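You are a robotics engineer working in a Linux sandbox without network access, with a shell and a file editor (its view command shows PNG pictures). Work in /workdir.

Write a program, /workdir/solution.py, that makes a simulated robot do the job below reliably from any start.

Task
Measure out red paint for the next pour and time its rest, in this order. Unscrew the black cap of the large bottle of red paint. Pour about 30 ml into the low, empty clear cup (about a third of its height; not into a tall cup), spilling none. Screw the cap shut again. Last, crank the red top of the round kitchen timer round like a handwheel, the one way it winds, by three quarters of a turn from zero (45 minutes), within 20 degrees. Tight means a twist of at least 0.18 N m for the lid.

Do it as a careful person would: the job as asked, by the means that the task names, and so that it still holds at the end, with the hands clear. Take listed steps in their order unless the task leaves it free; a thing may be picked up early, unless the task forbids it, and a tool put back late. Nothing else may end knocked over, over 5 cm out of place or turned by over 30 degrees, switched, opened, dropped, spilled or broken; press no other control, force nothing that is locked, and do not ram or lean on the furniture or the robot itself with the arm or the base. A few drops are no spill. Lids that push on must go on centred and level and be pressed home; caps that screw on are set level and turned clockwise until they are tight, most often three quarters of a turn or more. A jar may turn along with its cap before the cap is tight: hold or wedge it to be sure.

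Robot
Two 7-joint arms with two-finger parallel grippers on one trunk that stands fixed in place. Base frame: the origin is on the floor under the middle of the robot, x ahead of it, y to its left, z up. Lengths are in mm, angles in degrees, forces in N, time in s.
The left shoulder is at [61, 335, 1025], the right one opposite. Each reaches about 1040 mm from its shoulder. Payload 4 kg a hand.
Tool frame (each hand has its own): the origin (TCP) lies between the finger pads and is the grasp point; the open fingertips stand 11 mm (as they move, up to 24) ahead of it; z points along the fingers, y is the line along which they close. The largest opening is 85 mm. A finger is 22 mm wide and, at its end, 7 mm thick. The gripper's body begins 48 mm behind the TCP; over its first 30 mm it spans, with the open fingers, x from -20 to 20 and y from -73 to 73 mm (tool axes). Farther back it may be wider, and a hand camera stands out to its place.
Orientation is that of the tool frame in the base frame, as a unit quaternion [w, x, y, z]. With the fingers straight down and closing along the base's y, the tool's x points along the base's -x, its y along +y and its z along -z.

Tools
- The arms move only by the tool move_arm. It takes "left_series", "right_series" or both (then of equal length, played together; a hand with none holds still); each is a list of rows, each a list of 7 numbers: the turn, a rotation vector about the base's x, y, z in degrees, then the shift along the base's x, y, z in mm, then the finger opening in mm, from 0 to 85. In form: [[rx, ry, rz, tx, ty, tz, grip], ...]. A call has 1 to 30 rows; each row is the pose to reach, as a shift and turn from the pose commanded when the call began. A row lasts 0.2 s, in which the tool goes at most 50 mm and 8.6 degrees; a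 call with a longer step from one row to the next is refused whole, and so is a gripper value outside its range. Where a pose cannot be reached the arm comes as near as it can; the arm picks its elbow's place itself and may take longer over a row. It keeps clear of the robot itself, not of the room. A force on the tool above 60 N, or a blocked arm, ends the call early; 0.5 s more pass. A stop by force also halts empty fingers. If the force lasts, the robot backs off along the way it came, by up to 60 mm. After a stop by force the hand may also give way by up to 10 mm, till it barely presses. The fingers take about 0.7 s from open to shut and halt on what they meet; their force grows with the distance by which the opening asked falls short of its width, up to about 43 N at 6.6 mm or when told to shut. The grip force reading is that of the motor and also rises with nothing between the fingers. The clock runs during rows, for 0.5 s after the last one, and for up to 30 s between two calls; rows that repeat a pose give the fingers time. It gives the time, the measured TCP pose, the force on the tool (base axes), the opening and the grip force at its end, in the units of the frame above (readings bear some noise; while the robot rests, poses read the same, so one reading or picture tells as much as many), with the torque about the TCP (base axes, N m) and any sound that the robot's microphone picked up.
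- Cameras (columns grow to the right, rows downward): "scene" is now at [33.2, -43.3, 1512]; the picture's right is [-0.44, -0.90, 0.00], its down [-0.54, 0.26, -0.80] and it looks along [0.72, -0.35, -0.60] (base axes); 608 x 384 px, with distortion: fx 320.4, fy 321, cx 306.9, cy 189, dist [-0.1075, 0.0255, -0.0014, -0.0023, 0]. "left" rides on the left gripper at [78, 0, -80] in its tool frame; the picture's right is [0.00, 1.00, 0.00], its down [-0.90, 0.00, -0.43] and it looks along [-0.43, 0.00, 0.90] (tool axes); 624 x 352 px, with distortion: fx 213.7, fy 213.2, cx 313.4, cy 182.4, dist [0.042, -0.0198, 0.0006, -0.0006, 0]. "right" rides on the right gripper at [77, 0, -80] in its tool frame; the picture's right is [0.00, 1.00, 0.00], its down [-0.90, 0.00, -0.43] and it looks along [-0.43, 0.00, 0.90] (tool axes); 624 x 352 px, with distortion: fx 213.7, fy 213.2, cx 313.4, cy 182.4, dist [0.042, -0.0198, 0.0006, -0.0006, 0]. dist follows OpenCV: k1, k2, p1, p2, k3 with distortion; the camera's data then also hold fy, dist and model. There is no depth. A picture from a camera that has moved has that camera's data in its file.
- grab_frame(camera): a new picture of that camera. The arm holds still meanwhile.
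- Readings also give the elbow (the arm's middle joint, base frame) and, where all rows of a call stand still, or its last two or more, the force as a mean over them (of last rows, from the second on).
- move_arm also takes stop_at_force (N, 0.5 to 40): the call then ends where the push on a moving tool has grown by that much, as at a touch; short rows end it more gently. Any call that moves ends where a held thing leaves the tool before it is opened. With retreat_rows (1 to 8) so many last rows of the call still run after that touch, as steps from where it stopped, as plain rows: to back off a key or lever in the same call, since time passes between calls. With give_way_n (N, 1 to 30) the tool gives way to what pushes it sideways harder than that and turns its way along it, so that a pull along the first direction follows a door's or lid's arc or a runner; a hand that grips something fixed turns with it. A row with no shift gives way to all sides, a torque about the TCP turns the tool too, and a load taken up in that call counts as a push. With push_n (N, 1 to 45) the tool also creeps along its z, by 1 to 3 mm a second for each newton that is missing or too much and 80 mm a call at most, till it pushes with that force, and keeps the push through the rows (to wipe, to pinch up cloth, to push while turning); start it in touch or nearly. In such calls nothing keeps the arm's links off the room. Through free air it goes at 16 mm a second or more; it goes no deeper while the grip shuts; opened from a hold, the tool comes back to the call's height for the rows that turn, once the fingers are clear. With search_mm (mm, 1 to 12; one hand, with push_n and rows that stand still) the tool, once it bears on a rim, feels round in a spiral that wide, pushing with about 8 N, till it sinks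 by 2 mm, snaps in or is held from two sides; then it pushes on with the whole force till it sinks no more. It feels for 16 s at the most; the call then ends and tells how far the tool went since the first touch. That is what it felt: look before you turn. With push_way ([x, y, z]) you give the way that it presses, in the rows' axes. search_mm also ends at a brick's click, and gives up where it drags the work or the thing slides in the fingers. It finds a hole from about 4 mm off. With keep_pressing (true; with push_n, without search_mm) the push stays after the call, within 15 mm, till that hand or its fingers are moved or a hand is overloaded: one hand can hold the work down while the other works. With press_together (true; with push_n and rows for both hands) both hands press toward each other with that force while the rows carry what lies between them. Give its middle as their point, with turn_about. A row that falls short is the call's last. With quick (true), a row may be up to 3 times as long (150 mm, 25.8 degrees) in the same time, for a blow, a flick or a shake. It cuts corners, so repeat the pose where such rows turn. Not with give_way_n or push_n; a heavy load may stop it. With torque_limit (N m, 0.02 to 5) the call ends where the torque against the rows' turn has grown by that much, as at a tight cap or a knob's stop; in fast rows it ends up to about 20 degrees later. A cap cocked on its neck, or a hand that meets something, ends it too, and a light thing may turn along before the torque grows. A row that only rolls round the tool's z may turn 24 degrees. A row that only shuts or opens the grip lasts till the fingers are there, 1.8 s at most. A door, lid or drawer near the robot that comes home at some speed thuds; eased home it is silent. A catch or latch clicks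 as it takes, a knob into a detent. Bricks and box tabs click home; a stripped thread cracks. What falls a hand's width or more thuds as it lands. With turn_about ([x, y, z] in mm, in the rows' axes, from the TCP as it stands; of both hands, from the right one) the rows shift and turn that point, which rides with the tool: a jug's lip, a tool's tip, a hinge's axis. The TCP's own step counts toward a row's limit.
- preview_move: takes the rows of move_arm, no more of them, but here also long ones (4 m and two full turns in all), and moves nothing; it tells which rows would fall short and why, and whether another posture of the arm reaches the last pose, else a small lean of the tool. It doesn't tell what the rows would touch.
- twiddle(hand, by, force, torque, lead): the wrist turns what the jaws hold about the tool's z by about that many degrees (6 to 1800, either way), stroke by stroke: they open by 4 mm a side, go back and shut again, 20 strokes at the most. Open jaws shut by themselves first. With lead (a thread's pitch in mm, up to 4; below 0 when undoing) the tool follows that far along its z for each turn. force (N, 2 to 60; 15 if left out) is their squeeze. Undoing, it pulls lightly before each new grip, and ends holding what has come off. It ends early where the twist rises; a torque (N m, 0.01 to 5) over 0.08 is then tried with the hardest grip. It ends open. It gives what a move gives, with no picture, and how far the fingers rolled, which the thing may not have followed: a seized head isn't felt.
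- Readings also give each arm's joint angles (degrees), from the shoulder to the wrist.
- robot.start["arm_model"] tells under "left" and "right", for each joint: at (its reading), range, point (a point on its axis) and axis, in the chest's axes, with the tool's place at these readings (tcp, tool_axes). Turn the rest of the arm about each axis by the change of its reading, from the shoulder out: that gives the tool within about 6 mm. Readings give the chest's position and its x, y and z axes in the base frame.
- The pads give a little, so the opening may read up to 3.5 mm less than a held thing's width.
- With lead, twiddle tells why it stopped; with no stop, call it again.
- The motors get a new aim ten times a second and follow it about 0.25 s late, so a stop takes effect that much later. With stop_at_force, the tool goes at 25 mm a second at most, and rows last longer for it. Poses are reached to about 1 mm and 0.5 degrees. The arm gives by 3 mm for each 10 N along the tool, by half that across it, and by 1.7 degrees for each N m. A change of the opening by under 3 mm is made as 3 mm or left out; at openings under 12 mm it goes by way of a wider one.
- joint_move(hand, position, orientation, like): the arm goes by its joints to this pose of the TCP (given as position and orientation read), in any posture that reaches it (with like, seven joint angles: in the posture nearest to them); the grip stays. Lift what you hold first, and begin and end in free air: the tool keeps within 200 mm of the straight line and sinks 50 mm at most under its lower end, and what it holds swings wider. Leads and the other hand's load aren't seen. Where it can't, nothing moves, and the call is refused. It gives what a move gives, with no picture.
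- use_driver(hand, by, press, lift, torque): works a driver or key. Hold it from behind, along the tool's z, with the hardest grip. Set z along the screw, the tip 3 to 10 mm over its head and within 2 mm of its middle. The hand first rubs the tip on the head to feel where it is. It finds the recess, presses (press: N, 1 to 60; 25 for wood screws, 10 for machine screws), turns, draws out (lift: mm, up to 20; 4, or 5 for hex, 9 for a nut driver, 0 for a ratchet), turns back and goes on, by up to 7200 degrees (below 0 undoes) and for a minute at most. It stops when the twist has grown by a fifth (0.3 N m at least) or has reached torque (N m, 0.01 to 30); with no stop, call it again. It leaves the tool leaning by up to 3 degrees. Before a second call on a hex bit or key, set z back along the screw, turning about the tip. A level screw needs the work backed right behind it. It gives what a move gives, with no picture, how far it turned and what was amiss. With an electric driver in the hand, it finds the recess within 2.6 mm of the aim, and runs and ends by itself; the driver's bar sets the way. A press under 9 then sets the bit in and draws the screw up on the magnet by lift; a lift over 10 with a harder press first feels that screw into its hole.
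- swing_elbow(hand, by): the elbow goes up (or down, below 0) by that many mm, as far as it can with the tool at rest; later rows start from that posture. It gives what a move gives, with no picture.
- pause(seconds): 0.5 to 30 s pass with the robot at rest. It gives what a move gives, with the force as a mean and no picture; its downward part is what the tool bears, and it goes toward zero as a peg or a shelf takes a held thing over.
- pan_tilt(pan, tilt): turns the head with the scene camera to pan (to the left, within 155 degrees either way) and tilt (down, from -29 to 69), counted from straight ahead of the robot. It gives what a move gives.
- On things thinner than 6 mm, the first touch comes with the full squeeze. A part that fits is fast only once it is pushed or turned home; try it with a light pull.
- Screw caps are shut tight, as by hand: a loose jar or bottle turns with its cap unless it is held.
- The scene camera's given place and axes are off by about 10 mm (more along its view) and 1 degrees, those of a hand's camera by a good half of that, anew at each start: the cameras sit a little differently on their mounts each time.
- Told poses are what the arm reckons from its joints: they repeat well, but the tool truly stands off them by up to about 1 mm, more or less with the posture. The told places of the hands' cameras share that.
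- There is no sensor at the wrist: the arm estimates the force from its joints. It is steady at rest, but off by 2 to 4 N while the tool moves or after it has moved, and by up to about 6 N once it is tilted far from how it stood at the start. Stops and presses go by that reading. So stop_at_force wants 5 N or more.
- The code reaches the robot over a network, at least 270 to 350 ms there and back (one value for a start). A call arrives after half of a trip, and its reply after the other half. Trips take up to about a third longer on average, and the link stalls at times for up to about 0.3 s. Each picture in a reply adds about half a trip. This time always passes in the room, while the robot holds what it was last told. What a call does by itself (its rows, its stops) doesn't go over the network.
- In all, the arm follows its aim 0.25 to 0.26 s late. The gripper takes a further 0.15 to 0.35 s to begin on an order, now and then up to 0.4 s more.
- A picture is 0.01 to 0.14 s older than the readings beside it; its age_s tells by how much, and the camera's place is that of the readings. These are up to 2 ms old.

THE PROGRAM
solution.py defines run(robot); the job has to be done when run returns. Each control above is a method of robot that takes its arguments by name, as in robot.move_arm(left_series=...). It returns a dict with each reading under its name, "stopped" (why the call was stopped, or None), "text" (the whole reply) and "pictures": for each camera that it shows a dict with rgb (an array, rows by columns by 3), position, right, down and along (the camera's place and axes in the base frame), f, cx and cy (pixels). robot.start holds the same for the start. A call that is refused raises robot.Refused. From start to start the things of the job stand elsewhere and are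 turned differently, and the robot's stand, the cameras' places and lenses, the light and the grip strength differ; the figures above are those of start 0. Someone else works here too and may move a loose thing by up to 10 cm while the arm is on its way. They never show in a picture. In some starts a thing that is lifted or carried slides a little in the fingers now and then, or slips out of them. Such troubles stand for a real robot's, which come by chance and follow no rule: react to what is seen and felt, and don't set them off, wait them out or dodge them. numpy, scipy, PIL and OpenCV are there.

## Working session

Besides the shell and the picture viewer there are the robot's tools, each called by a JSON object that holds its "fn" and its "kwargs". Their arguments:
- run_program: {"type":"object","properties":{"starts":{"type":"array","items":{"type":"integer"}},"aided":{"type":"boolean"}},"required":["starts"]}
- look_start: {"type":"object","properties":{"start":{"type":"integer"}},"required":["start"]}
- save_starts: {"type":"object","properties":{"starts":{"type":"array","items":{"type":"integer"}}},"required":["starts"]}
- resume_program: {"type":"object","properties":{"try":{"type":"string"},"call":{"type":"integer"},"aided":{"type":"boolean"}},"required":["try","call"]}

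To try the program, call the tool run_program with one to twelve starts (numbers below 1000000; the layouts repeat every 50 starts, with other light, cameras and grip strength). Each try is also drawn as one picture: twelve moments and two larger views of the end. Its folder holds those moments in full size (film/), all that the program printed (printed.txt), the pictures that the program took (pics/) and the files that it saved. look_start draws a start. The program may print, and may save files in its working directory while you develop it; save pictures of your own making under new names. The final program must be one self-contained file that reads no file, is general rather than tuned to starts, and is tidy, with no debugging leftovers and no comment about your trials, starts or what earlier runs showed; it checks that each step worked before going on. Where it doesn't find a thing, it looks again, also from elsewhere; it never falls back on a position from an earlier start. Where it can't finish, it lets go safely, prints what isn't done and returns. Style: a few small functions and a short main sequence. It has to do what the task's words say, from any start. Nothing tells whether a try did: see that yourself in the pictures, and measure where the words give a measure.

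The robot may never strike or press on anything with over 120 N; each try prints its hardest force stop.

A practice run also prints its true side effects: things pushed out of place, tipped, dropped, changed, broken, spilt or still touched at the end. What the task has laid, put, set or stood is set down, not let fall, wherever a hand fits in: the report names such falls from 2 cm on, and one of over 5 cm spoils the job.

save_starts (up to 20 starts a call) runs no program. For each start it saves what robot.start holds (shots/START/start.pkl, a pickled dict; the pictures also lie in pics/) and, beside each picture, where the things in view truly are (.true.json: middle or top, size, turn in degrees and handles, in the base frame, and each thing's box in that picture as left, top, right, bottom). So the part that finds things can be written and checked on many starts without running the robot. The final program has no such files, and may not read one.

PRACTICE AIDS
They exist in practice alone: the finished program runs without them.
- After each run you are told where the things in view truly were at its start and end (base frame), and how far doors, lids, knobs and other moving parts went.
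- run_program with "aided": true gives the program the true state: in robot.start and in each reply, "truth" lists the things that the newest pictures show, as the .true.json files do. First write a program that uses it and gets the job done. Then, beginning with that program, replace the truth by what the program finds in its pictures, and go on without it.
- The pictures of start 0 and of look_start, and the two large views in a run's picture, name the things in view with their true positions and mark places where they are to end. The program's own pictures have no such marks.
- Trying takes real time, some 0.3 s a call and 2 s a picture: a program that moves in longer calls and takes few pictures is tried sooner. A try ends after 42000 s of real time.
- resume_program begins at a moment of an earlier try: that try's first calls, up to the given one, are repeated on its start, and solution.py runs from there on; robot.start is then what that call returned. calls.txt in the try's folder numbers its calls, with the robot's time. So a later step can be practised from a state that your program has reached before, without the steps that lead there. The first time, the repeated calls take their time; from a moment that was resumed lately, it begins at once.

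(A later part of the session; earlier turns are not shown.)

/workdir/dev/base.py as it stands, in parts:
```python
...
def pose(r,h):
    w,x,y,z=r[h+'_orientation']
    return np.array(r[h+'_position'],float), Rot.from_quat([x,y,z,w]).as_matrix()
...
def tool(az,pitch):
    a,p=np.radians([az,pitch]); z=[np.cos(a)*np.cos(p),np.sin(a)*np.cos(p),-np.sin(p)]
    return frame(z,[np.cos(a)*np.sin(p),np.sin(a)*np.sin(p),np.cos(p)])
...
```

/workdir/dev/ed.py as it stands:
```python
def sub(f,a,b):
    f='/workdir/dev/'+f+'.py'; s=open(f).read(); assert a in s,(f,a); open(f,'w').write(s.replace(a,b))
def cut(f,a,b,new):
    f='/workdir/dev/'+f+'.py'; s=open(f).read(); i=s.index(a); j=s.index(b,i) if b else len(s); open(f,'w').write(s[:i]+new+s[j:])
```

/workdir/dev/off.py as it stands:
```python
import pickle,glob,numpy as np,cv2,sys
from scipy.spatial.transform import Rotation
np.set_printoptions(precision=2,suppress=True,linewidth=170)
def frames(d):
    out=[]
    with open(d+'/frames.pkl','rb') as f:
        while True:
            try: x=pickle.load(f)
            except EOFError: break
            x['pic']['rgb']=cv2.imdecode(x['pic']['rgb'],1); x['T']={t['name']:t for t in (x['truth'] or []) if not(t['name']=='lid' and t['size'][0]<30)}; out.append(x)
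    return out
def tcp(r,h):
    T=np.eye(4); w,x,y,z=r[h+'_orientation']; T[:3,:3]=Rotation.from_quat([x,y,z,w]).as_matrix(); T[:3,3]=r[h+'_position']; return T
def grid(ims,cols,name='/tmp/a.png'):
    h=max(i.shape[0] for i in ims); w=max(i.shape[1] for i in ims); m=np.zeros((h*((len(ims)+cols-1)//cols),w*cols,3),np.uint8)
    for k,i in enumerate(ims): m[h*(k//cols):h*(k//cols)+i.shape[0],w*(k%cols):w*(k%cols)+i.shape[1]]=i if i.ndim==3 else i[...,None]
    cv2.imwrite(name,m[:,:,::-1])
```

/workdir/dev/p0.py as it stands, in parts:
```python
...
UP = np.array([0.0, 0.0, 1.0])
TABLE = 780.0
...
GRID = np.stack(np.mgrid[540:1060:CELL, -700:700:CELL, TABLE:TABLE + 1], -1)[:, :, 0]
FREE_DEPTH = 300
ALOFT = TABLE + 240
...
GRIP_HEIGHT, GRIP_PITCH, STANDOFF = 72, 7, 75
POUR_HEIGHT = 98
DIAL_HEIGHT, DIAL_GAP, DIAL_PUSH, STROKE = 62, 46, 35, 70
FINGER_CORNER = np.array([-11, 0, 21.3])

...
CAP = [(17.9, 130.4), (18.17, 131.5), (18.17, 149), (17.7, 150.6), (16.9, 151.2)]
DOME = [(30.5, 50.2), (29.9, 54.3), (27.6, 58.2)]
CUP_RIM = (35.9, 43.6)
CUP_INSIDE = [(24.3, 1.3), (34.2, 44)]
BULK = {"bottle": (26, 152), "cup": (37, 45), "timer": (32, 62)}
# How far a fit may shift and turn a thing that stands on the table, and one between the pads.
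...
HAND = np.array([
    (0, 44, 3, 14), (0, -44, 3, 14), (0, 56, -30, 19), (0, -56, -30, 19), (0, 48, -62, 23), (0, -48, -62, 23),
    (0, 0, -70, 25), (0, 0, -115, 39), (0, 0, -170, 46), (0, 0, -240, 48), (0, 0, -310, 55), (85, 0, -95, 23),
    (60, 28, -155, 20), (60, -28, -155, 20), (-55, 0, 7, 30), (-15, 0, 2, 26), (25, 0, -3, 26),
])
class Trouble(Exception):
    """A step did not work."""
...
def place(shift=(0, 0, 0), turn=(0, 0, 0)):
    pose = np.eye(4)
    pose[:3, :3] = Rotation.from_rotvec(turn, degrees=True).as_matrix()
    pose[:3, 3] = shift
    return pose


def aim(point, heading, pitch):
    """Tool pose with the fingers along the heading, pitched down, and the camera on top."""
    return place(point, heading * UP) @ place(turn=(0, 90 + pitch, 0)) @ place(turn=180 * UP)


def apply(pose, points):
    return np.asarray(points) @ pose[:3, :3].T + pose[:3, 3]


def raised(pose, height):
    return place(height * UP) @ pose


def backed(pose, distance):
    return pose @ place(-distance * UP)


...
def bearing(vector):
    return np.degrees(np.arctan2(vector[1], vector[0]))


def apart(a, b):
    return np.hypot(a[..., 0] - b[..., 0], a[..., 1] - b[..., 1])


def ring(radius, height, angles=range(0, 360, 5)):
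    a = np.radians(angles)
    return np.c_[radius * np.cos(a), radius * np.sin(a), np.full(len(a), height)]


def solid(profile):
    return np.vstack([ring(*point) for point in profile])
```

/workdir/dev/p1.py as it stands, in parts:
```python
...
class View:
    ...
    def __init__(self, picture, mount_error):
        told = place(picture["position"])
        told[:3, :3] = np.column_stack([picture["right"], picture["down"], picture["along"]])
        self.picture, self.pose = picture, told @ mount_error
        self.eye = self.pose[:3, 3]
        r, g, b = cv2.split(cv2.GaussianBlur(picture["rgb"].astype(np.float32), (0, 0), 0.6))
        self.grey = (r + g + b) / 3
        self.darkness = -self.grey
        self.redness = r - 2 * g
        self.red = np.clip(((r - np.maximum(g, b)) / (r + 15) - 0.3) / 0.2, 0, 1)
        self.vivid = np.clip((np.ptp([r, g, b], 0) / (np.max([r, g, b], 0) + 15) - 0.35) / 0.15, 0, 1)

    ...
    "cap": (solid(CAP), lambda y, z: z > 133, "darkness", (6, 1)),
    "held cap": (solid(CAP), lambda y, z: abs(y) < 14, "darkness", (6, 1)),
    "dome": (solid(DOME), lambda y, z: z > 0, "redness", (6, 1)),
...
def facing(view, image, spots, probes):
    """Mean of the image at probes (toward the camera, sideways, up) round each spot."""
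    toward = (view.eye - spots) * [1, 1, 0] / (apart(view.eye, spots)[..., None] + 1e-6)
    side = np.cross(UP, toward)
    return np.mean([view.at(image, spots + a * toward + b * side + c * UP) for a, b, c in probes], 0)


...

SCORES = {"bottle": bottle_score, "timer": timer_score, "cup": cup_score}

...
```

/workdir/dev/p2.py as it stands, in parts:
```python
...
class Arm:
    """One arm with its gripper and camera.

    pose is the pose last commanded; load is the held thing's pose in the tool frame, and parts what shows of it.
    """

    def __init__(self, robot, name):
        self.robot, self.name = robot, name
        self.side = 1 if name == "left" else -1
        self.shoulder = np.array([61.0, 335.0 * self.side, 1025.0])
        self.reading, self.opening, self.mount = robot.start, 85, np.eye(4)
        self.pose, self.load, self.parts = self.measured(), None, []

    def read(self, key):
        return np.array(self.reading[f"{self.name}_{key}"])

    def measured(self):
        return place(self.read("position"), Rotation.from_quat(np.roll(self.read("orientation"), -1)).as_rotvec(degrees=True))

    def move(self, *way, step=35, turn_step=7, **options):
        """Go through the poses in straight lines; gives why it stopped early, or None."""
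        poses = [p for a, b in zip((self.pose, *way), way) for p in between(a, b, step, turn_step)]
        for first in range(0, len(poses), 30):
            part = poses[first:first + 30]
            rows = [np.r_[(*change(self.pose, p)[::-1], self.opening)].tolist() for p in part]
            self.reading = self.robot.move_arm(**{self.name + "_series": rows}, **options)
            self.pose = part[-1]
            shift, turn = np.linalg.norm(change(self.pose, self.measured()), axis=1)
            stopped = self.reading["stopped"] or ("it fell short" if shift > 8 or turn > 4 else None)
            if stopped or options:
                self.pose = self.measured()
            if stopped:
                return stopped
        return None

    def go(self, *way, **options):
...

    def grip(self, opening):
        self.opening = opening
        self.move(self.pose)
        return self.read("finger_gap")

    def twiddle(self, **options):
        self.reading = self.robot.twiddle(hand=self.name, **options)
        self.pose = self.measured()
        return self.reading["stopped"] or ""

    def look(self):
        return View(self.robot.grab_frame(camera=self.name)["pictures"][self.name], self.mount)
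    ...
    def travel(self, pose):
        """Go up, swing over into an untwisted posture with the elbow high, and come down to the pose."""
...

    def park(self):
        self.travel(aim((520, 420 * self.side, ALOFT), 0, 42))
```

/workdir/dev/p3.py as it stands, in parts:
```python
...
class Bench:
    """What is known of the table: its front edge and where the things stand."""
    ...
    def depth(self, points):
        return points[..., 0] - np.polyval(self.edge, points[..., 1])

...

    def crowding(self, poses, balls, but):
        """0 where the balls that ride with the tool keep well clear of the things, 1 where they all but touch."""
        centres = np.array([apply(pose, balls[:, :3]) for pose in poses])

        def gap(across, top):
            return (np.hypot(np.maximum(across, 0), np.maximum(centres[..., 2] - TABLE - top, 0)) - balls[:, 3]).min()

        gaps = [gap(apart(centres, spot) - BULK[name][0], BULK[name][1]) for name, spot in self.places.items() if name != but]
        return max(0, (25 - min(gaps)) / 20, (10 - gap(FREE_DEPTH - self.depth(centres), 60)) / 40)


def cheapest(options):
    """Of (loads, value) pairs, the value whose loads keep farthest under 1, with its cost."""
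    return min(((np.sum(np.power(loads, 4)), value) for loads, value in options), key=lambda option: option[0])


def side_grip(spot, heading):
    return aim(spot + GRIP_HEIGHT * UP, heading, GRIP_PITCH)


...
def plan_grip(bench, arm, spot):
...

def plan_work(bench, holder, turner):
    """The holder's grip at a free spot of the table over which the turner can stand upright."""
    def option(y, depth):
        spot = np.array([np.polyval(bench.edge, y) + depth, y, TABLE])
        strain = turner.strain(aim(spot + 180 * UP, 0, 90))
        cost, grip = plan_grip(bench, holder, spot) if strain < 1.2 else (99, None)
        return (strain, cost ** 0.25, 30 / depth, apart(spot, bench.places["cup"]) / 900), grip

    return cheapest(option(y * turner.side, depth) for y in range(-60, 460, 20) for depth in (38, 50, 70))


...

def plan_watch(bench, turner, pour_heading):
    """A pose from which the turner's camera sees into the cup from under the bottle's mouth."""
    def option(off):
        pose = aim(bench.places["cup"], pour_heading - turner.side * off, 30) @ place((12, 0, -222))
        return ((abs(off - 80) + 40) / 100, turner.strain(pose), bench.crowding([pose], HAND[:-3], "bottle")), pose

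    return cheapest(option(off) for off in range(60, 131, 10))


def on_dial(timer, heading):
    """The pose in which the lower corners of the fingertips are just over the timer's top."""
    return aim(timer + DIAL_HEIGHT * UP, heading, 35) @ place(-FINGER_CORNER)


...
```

View /workdir/runs/018_start3/film.png

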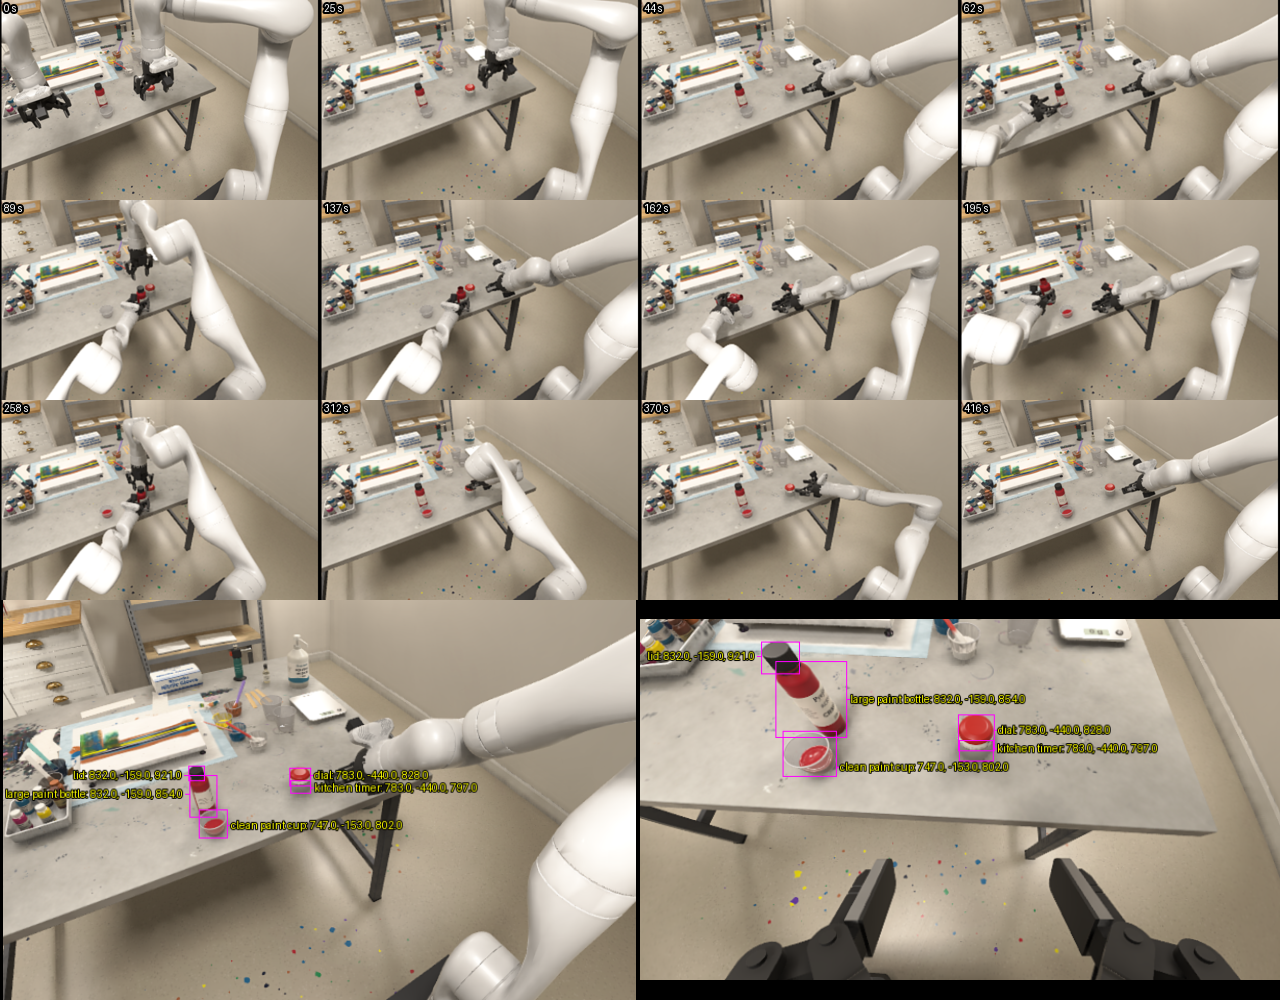

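```bash
cd /workdir/dev && mkdir -p v018 && cp p?.py v018/ && cat > /tmp/e.py <<'EOF'
import sys; sys.path.insert(0,'/workdir/dev')
from ed import *
sub('p0','''POUR_HEIGHT = 98
DIAL_HEIGHT, DIAL_GAP, DIAL_PUSH, STROKE = 62, 46, 35, 70
''','''CARRY_HEIGHT, POUR_HEIGHT = 120, 98
FIRST_ROLL, LAST_ROLL = 64, 115
BOTTLE_WIDTH, CAP_WIDTH = 49, 36
DIAL_HEIGHT, DIAL_GAP, DIAL_PUSH = 62, 46, 35
''')
sub('p0','''DOME = [''','''CAP_SHUT, CAP_LOOSE = CAP[0][1], 134.0
DOME = [''')
sub('p0','"timer": (32, 62)}','"timer": (32, 62), "cap": (19, 21)}')
sub('p0','''def backed(''','''def at_height(pose, height):
    return raised(pose, TABLE + height - pose[2, 3])


def under(point):
    return np.array([point[0], point[1], TABLE])


def backed(''')
sub('p1','''        self.vivid =''','''        self.black = np.clip((0.62 - self.grey / np.percentile(self.grey, 70)) / 0.15, 0, 1)
        self.vivid =''')
sub('p1','''    "held cap": (solid(CAP), lambda y, z: abs(y) < 14, "darkness", (6, 1)),''','''    "loose cap": (solid(CAP) - CAP_SHUT * UP, lambda y, z: z > -1, "darkness", (6, 1)),''')
sub('p1','''SCORES = {"bottle": bottle_score, "timer": timer_score, "cup": cup_score}''','''def cap_score(view, spots):
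    body = facing(view, view.black, spots, np.r_[ring(12, 21, range(0, 360, 60)), ring(18, 9, (-45, 0, 45))])
    beside = np.r_[ring(27, 0, range(-90, 91, 30)), ring(27, 21, range(90, 271, 30))]
    return body - 2 * facing(view, view.black, spots, beside)


SCORES = {"bottle": bottle_score, "timer": timer_score, "cup": cup_score, "cap": cap_score}''')

# arms
sub('p2','''    pose is the pose last commanded; load is the held thing's pose in the tool frame, and parts what shows of it.''',
'''    pose is the pose last commanded, width that of the thing held (0 for none), load a held bottle's pose in the tool.''')
sub('p2','self.pose, self.load, self.parts = self.measured(), None, []','self.pose, self.width, self.load = self.measured(), 0, None')
sub('p2','''            if stopped:
                return stopped
        return None
''','''            if self.read("finger_gap") < self.width - 5:
                self.width = 0
                raise Trouble(f"the {self.name} hand lost what it held")
            if stopped:
                return stopped
        return None
''')
cut('p2','    def grip(','    def twiddle','''    def grip(self, opening):
        self.opening, self.width = opening, 0
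        self.move(self.pose)

    def take(self, width):
        self.grip(0)
        if abs(self.read("finger_gap") - width) > 3.5:
            raise Trouble(f"the {self.name} hand missed its grip")
        self.width = width

''')
sub('p2','''        self.pose = self.measured()
        return self.reading["stopped"] or ""''','''        self.pose, self.width = self.measured(), 0
        return self.reading["stopped"] or ""''')
cut('p2','    def park(',None,'''    def park(self):
        self.opening, rest = 85, aim((520, 420 * self.side, ALOFT), 0, 42)
        if not np.allclose(self.pose, rest):
            self.travel(rest)

    def withdraw(self):
        """Open the fingers, draw them back from whatever is between them, and park."""
        if self.pose[2, 3] < ALOFT - 10:
            self.grip(min(float(self.read("finger_gap")) + 25, 85))
            self.move(backed(self.pose, STANDOFF + 45 * self.pose[2, 2]), step=15)
        self.park()


''')

# planning
sub('p3','''    def crowding(''','''    def room(self, spots):
        """How far a bottle at each spot would stand from the other things and from the ends of the free table."""
        gaps = [apart(spots, spot) - BULK[name][0] for name, spot in self.places.items() if name != "bottle"]
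        return np.min([*gaps, self.depth(spots) + 20, FREE_DEPTH + 20 - self.depth(spots)], 0) - BULK["bottle"][0]

    def crowding(''')
cut('p3','def plan_work(','def plan_watch(','''def plan_route(bench, arm, goal):
    """The poses over which the bottle is lifted and taken round the other things to above the goal."""
    start, end = at_height(arm.pose, CARRY_HEIGHT), at_height(goal, CARRY_HEIGHT)
    a, b = start[:3, 3], end[:3, 3]

    def option(spot):
        share = apart(a, spot) / (apart(a, spot) + apart(spot, b) + 1)
        via = aim(spot + CARRY_HEIGHT * UP, (1 - share) * bearing(start[:3, 2]) + share * bearing(end[:3, 2]), GRIP_PITCH)
        tight = np.maximum(1 - bench.room(np.r_[np.linspace(a, spot, 25), np.linspace(spot, b, 25)]) / 45, 0)
        return (arm.strain(via), (apart(a, spot) + apart(spot, b) - apart(a, b) + 100) / 500, *tight), via

    return start, cheapest(option(spot) for spot in GRID[::8, ::8].reshape(-1, 3) if bench.room(spot) > 30)[1], end


def cap_grip(arm, foot, pitch=90):
    """The grip on a cap whose rim is at foot, with the fingertips just short of that rim."""
    height = 1.5 + 10.5 * np.sin(np.radians(pitch)) + 11 * np.cos(np.radians(pitch))
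    return backed(aim(foot + height * UP, bearing(foot - arm.shoulder), pitch), 12)


def plan_cap_grip(bench, arm, spot):
    """The pitch, as steep as may be, at which the arm reaches a cap on the table."""
    def option(pitch):
        grip = cap_grip(arm, spot, pitch)
        return ((pitch < 90) * (250 - pitch) / 160, arm.strain(grip, raised(grip, 80)), bench.crowding([grip], HAND[:-3], "cap")), pitch

    return cheapest(option(pitch) for pitch in (90, 75, 60, 45))


def hindrance(grip, spot):
    """0 where the hand on the bottle leaves ample room for an upright hand at the spot, 1 where it leaves none."""
    return max(115 - (apart(apply(grip, HAND[:, :3]), spot) - HAND[:, 3]).min(), 0) / 40


def front_spots(bench, arm, depths):
    return [np.array([np.polyval(bench.edge, y) + depth, y, TABLE]) for y in arm.side * np.arange(-60, 540, 20) for depth in depths]


def plan_cap_rest(bench, turner, grip):
    """A spot for the cap beside the bottle, which stands in the holder's grip."""
    def option(spot):
        return (plan_cap_grip(bench, turner, spot)[0] ** 0.25, hindrance(grip, spot), 28 / bench.depth(spot),
                apart(spot, grip[:3, 3]) / 350, 110 / (apart(spot, bench.places["cup"]) + 1)), spot

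    return cheapest(option(spot) for spot in front_spots(bench, turner, (35, 50, 70, 100)))


def plan_work(bench, holder, turner):
    """The holder's grip at a free spot of the table over which the turner can stand upright."""
    def option(spot, trouble):
        strain = turner.strain(aim(spot + 180 * UP, 0, 90))
        cost, grip = plan_grip(bench, holder, spot) if strain < 1.2 else (99, side_grip(spot, 0))
        in_the_way = hindrance(grip, bench.places["cap"]) if "cap" in bench.places else 0
        return (strain, cost ** 0.25, in_the_way, trouble, 30 / bench.depth(spot), apart(spot, bench.places["cup"]) / 900), grip

    return cheapest([option(bench.places["bottle"], 0)] + [option(spot, 0.8) for spot in front_spots(bench, turner, (38, 50, 70))])


def poured(holder, grip, roll):
    """The pose at a roll of the wrist; as the bottle tips, it comes lower and nearer to the cup."""
    away = np.interp(roll, (25, FIRST_ROLL), (1, 0))
    return raised(grip, away * (CARRY_HEIGHT - POUR_HEIGHT)) @ place((0, -20 * away * holder.side, 0), holder.side * roll * UP)


def over_cup(holder, grip, load, cup):
    """The grip, shifted so that the bottle's mouth is over the cup when the paint runs."""
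    return place((cup - apply(poured(holder, grip, 88) @ load, 153 * UP)) * [1, 1, 0]) @ grip


def plan_pour(bench, holder):
    """The upright pose from which rolling the wrist brings the bottle's mouth over the cup."""
    cup = bench.places["cup"]

    def option(heading, awkward):
        grip = over_cup(holder, aim(cup + POUR_HEIGHT * UP, heading, GRIP_PITCH), np.linalg.inv(side_grip(0, 0)), cup)
        way = [poured(holder, grip, roll) for roll in (0, 30, 60, 80, 100)]
        unsafe = np.clip(1.4 - bench.room(way[0][:3, 3]) / 30, 0, 1.1)
        return (awkward, holder.strain(grip), bench.crowding(way, HAND, "bottle"), unsafe), grip

    return cheapest(option(*heading) for heading in headings(holder, cup))


''')
cut('p3','def on_dial(',None,'''def plan_roles(bench, arms):
    """The arms as holder and turner, whichever way round suits the places of the things."""
    def cost(holder, turner):
        other = plan_cap_grip(bench, turner, bench.places["cap"]) if "cap" in bench.places else plan_pour(bench, holder)
        return plan_grip(bench, holder, bench.places["bottle"])[0] + plan_work(bench, holder, turner)[0] + other[0]

    return min((arms, arms[::-1]), key=lambda pair: cost(*pair))


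def on_dial(timer, heading):
    """The pose in which the lower corners of the fingertips are just over the timer's top."""
    return aim(timer + DIAL_HEIGHT * UP, heading, 18) @ place(-FINGER_CORNER)


def before_dial(timer, heading):
    """The pose from which the camera reads the timer's scale."""
    return backed(aim(timer + 75 * UP, heading, 15), 80)


def plan_strokes(bench, arms):
    """The arm for the timer, the heading at which its strokes begin, and their length."""
    timer = bench.places["timer"]

    def option(arm, first, stroke, awkward):
        way = [before_dial(timer, first)] + [on_dial(timer, first - turn) for turn in np.linspace(0, stroke, 5)]
        return (awkward, (110 - stroke) / 85, arm.strain(*way), bench.crowding(way, HAND[:-3], "timer")), (arm, first, stroke)

    return cheapest(option(arm, heading + stroke / 2, stroke, awkward)
                    for arm in arms for heading, awkward in headings(arm, timer) for stroke in (70, 46, 30))


''')
EOF
python3 /tmp/e.py && cat > tplan.py <<'EOF'
import sys,time; sys.path.insert(0,'dev')
from off import *
exec(''.join(open(f'dev/p{i}.py').read() for i in range(4)))
class Rb: start=pickle.load(open('shots/0/start.pkl','rb'))
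A=(Arm(Rb,'left'),Arm(Rb,'right'))
L=pickle.load(open('dev/lay.pkl','rb'))
def rm(b,H,s,g):
    H.pose=s; r=plan_route(b,H,g); p=[x[:3,3] for x in r]
    return int(b.room(np.r_[np.linspace(p[0],p[1],50),np.linspace(p[1],p[2],50)]).min())
for s,(e,P) in enumerate(L):
    b=Bench(); b.edge=e; b.places=dict(P); t=time.time()
    H,K=plan_roles(b,A); t1=time.time()-t
    g=plan_grip(b,H,P['bottle']); w=plan_work(b,H,K); r1=rm(b,H,g[1],w[1]); b.places['bottle']=under(w[1][:3,3])
    c=plan_cap_rest(b,K,w[1]); b.places['cap']=c[1]; cp=plan_cap_grip(b,K,c[1])[1]
    p=plan_pour(b,H); p0=poured(H,p[1],0); r2=rm(b,H,w[1],p0); wa=plan_watch(b,K,bearing(p[1][:3,2]))
    w2=plan_work(b,H,K)
    b.places=dict(P); T=plan_strokes(b,A)
    print(f"{s:2} {H.name[0]} g{g[0]:.2f} w{w[0]:.2f} {w[1][:2,3].round()} mv{apart(w[1][:3,3],P['bottle']):4.0f} cap{c[0]:.2f} {c[1][:2].round()} {cp} p{p[0]:.2f} h{bearing(p[1][:3,2]):4.0f} d{b.depth(p0[:3,3]):4.0f} wa{wa[0]:.2f} room {r1} {r2} w2 {w2[0]:.2f} {apart(w2[1][:3,3],w[1][:3,3]):.0f} | T {T[0]:.2f} {T[1][0].name[0]} {T[1][1]:.0f} {T[1][2]} {t1:.0f} {time.time()-t:.0f}s")
EOF
cd /workdir && python3 dev/tplan.py
```

```text
 0 l g0.01 w0.57 [ 692. -240.] mv 360 cap1.05 [685. -40.] 90 p0.70 h -47 d 122 wa0.06 room 26 26 w2 0.22 0 | T 0.08 r 20 70 0 1s
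 1 l g0.01 w0.45 [ 670. -200.] mv 506 cap0.06 [ 687. -360.] 90 p0.70 h -27 d 150 wa0.03 room 38 34 w2 0.04 0 | T 0.06 r 35 70 0 1s
 2 r g0.13 w0.59 [702. 340.] mv 212 cap0.15 [718. 480.] 90 p0.70 h  28 d 185 wa0.03 room 35 34 w2 0.19 0 | T 0.06 r 43 70 0 1s
 3 l g0.73 w0.56 [ 693. -340.] mv 229 cap0.15 [ 684. -500.] 90 p0.70 h -35 d 155 wa0.03 room 23 37 w2 0.15 0 | T 0.06 r 27 70 0 1s
 4 l g0.01 w0.47 [ 693. -320.] mv 625 cap0.07 [ 687. -480.] 90 p0.70 h -30 d 134 wa0.04 room 36 35 w2 0.06 0 | T 0.06 r 44 70 0 1s
 5 l g0.01 w2.78 [ 739. -200.] mv 638 cap0.78 [ 746. -360.] 90 p0.73 h  -3 d 250 wa0.10 room 27 27 w2 2.37 0 | T 0.06 r 41 70 0 0s
 6 l g0.01 w0.57 [ 675. -160.] mv 237 cap0.19 [ 704. -380.] 90 p0.70 h -29 d 215 wa0.03 room 38 33 w2 0.16 0 | T 0.06 l -10 70 0 1s
 7 r g0.01 w0.58 [700. 360.] mv 167 cap0.11 [706. 500.] 90 p0.70 h  30 d 141 wa0.03 room 44 37 w2 0.19 0 | T 0.06 r 34 70 0 1s
 8 r g0.01 w1.96 [737. 280.] mv 278 cap0.87 [744. 420.] 90 p0.96 h   2 d 273 wa0.13 room 32 20 w2 1.59 0 | T 0.06 r 31 70 0 0s
 9 l g0.01 w0.46 [ 686. -300.] mv 505 cap0.53 [685. -80.] 90 p0.71 h -18 d 253 wa0.03 room 46 25 w2 0.05 0 | T 0.12 r 10 70 0 1s
10 l g0.03 w0.45 [ 654. -320.] mv 664 cap0.05 [ 680. -460.] 90 p0.70 h -39 d 114 wa0.13 room 24 25 w2 0.04 0 | T 0.06 l 4 70 0 1s
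11 l g0.06 w0.57 [ 699. -340.] mv 482 cap0.11 [ 712. -480.] 90 p0.72 h -20 d 263 wa0.03 room 26 28 w2 0.18 0 | T 0.61 r 70 46 0 1s
12 l g0.07 w0.46 [ 681. -240.] mv 327 cap0.05 [ 715. -380.] 90 p0.71 h -15 d 246 wa0.03 room 22 34 w2 0.05 0 | T 0.06 r 48 70 0 1s
13 r g0.01 w0.10 [708. 282.] mv   0 cap0.06 [668. 440.] 90 p0.80 h  -8 d 155 wa0.06 room 110 32 w2 0.10 0 | T 0.06 r 56 70 0 1s
14 l g0.04 w0.49 [ 694. -300.] mv 517 cap0.05 [ 707. -440.] 90 p0.70 h -20 d 236 wa0.03 room 36 10 w2 0.10 0 | T 0.06 l -1 70 0 1s
15 r g0.01 w0.48 [667. 160.] mv  35 cap0.04 [700. 300.] 90 p0.70 h  14 d 214 wa0.03 room 29 30 w2 0.07 0 | T 0.09 r 39 70 0 1s
16 r g0.01 w0.14 [697. 323.] mv   0 cap0.11 [712. 460.] 90 p0.70 h  35 d 159 wa0.03 room 45 35 w2 0.16 0 | T 0.06 r 42 70 0 1s
17 r g0.01 w0.84 [722. 320.] mv  54 cap0.26 [722. 460.] 90 p0.70 h  25 d 130 wa0.03 room 44 37 w2 0.48 0 | T 0.06 r 46 70 0 1s
18 r g0.01 w0.17 [675. 293.] mv   0 cap0.04 [695. 440.] 90 p0.70 h   9 d 239 wa0.03 room 61 -6 w2 0.17 0 | T 0.06 r 65 70 0 1s
19 l g0.03 w0.55 [ 687. -240.] mv 351 cap0.52 [ 682. -500.] 90 p0.70 h -47 d 131 wa0.06 room 31 31 w2 0.15 0 | T 0.06 r 37 70 0 1s
20 l g0.01 w0.47 [ 686. -260.] mv 429 cap0.67 [ 630. -420.] 90 p0.70 h -22 d 202 wa0.03 room 42 33 w2 0.06 0 | T 0.24 r 17 70 0 1s
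21 r g0.01 w0.82 [721. 340.] mv 427 cap0.27 [718. 480.] 90 p0.73 h   8 d 250 wa0.06 room 44 37 w2 0.45 0 | T 0.06 r 36 70 0 1s
22 l g0.05 w0.53 [ 703. -260.] mv 741 cap0.09 [ 716. -420.] 90 p0.70 h -24 d 103 wa0.06 room 42 37 w2 0.12 0 | T 0.06 r 47 70 0 1s
23 l g0.01 w0.55 [ 708. -320.] mv 301 cap0.07 [ 688. -480.] 90 p0.71 h -12 d 260 wa0.06 room 28 28 w2 0.14 0 | T 0.06 r 32 70 0 1s
24 r g0.01 w0.45 [672. 260.] mv 325 cap0.07 [706. 400.] 90 p0.70 h  36 d 210 wa0.03 room 34 25 w2 0.04 0 | T 0.15 r 43 70 0 1s
25 r g0.01 w0.84 [711. 260.] mv 185 cap0.18 [721. 420.] 90 p0.72 h  -5 d 262 wa0.13 room 44 28 w2 0.43 0 | T 0.06 l -7 70 0 1s
26 l g0.04 w0.47 [ 666. -180.] mv 160 cap0.17 [ 686. -400.] 90 p0.70 h -17 d 259 wa0.03 room 24 35 w2 0.06 0 | T 0.13 r 31 70 0 1s
27 l g0.01 w0.76 [ 718. -340.] mv 435 cap1.15 [ 725. -140.] 90 p0.70 h -26 d 168 wa0.03 room 33 34 w2 0.39 0 | T 0.06 r 27 70 0 1s
28 r g0.01 w0.46 [676. 220.] mv  91 cap0.04 [712. 360.] 90 p0.70 h  27 d 136 wa0.06 room 64 36 w2 0.05 0 | T 0.06 r 24 70 0 1s
29 l g0.01 w0.46 [ 688. -280.] mv 489 cap0.25 [ 652. -440.] 90 p0.70 h -27 d 202 wa0.03 room 38 35 w2 0.05 0 | T 0.09 r 36 70 0 1s
```

```bash
cd /workdir && cat > /tmp/t.py <<'EOF'
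import sys,time; sys.path.insert(0,'dev')
from off import *
exec(''.join(open(f'dev/p{i}.py').read() for i in range(4)))
class Rb: start=pickle.load(open('shots/0/start.pkl','rb'))
A=(Arm(Rb,'left'),Arm(Rb,'right'))
L=pickle.load(open('dev/lay.pkl','rb'))
for s in (1,2):
    e,P=L[s]; b=Bench(); b.edge=e; b.places=dict(P); H,K=plan_roles(b,A)
    g=plan_pour(b,H)[1]
    for r in (0,30,45,60,80,100):
        p=poured(H,g,r); print(r,p[:3,3]-P['cup'],apart(p[:3,3],P['cup']),b.crowding([p],HAND,'bottle'),b.room(p[:3,3]))
EOF
python3 /tmp/t.py
```

```text
0 [ 53.49  85.43 120.  ] 100.79180123825657 0 37.79180123825657
30 [ 52.34  83.14 117.18] 98.23930206262075 0 35.23930206262075
45 [ 48.89  76.26 108.72] 90.58573702276519 0.4936413252994026 27.585737022765187
60 [ 45.43  69.39 100.26] 82.93934066189925 0.912225731196443 19.93934066189925
80 [44.51 67.56 98.  ] 80.90177176168308 0.2664681247565145 17.90177176168308
100 [44.51 67.56 98.  ] 80.90177176168308 0 17.90177176168308
0 [ 54.9  -84.53 120.  ] 100.79180123825653 0 37.791801238256525
30 [ 53.71 -82.26 117.18] 98.23930206262072 0 35.23930206262072
45 [ 50.14 -75.44 108.72] 90.58573702276517 0.4936413252994026 27.585737022765173
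60 [ 46.58 -68.63 100.26] 82.93934066189924 0.9122257311964427 19.939340661899237
80 [ 45.63 -66.81  98.  ] 80.90177176168304 0.2664681247565145 17.901771761683037
100 [ 45.63 -66.81  98.  ] 80.90177176168304 0 17.901771761683037
```

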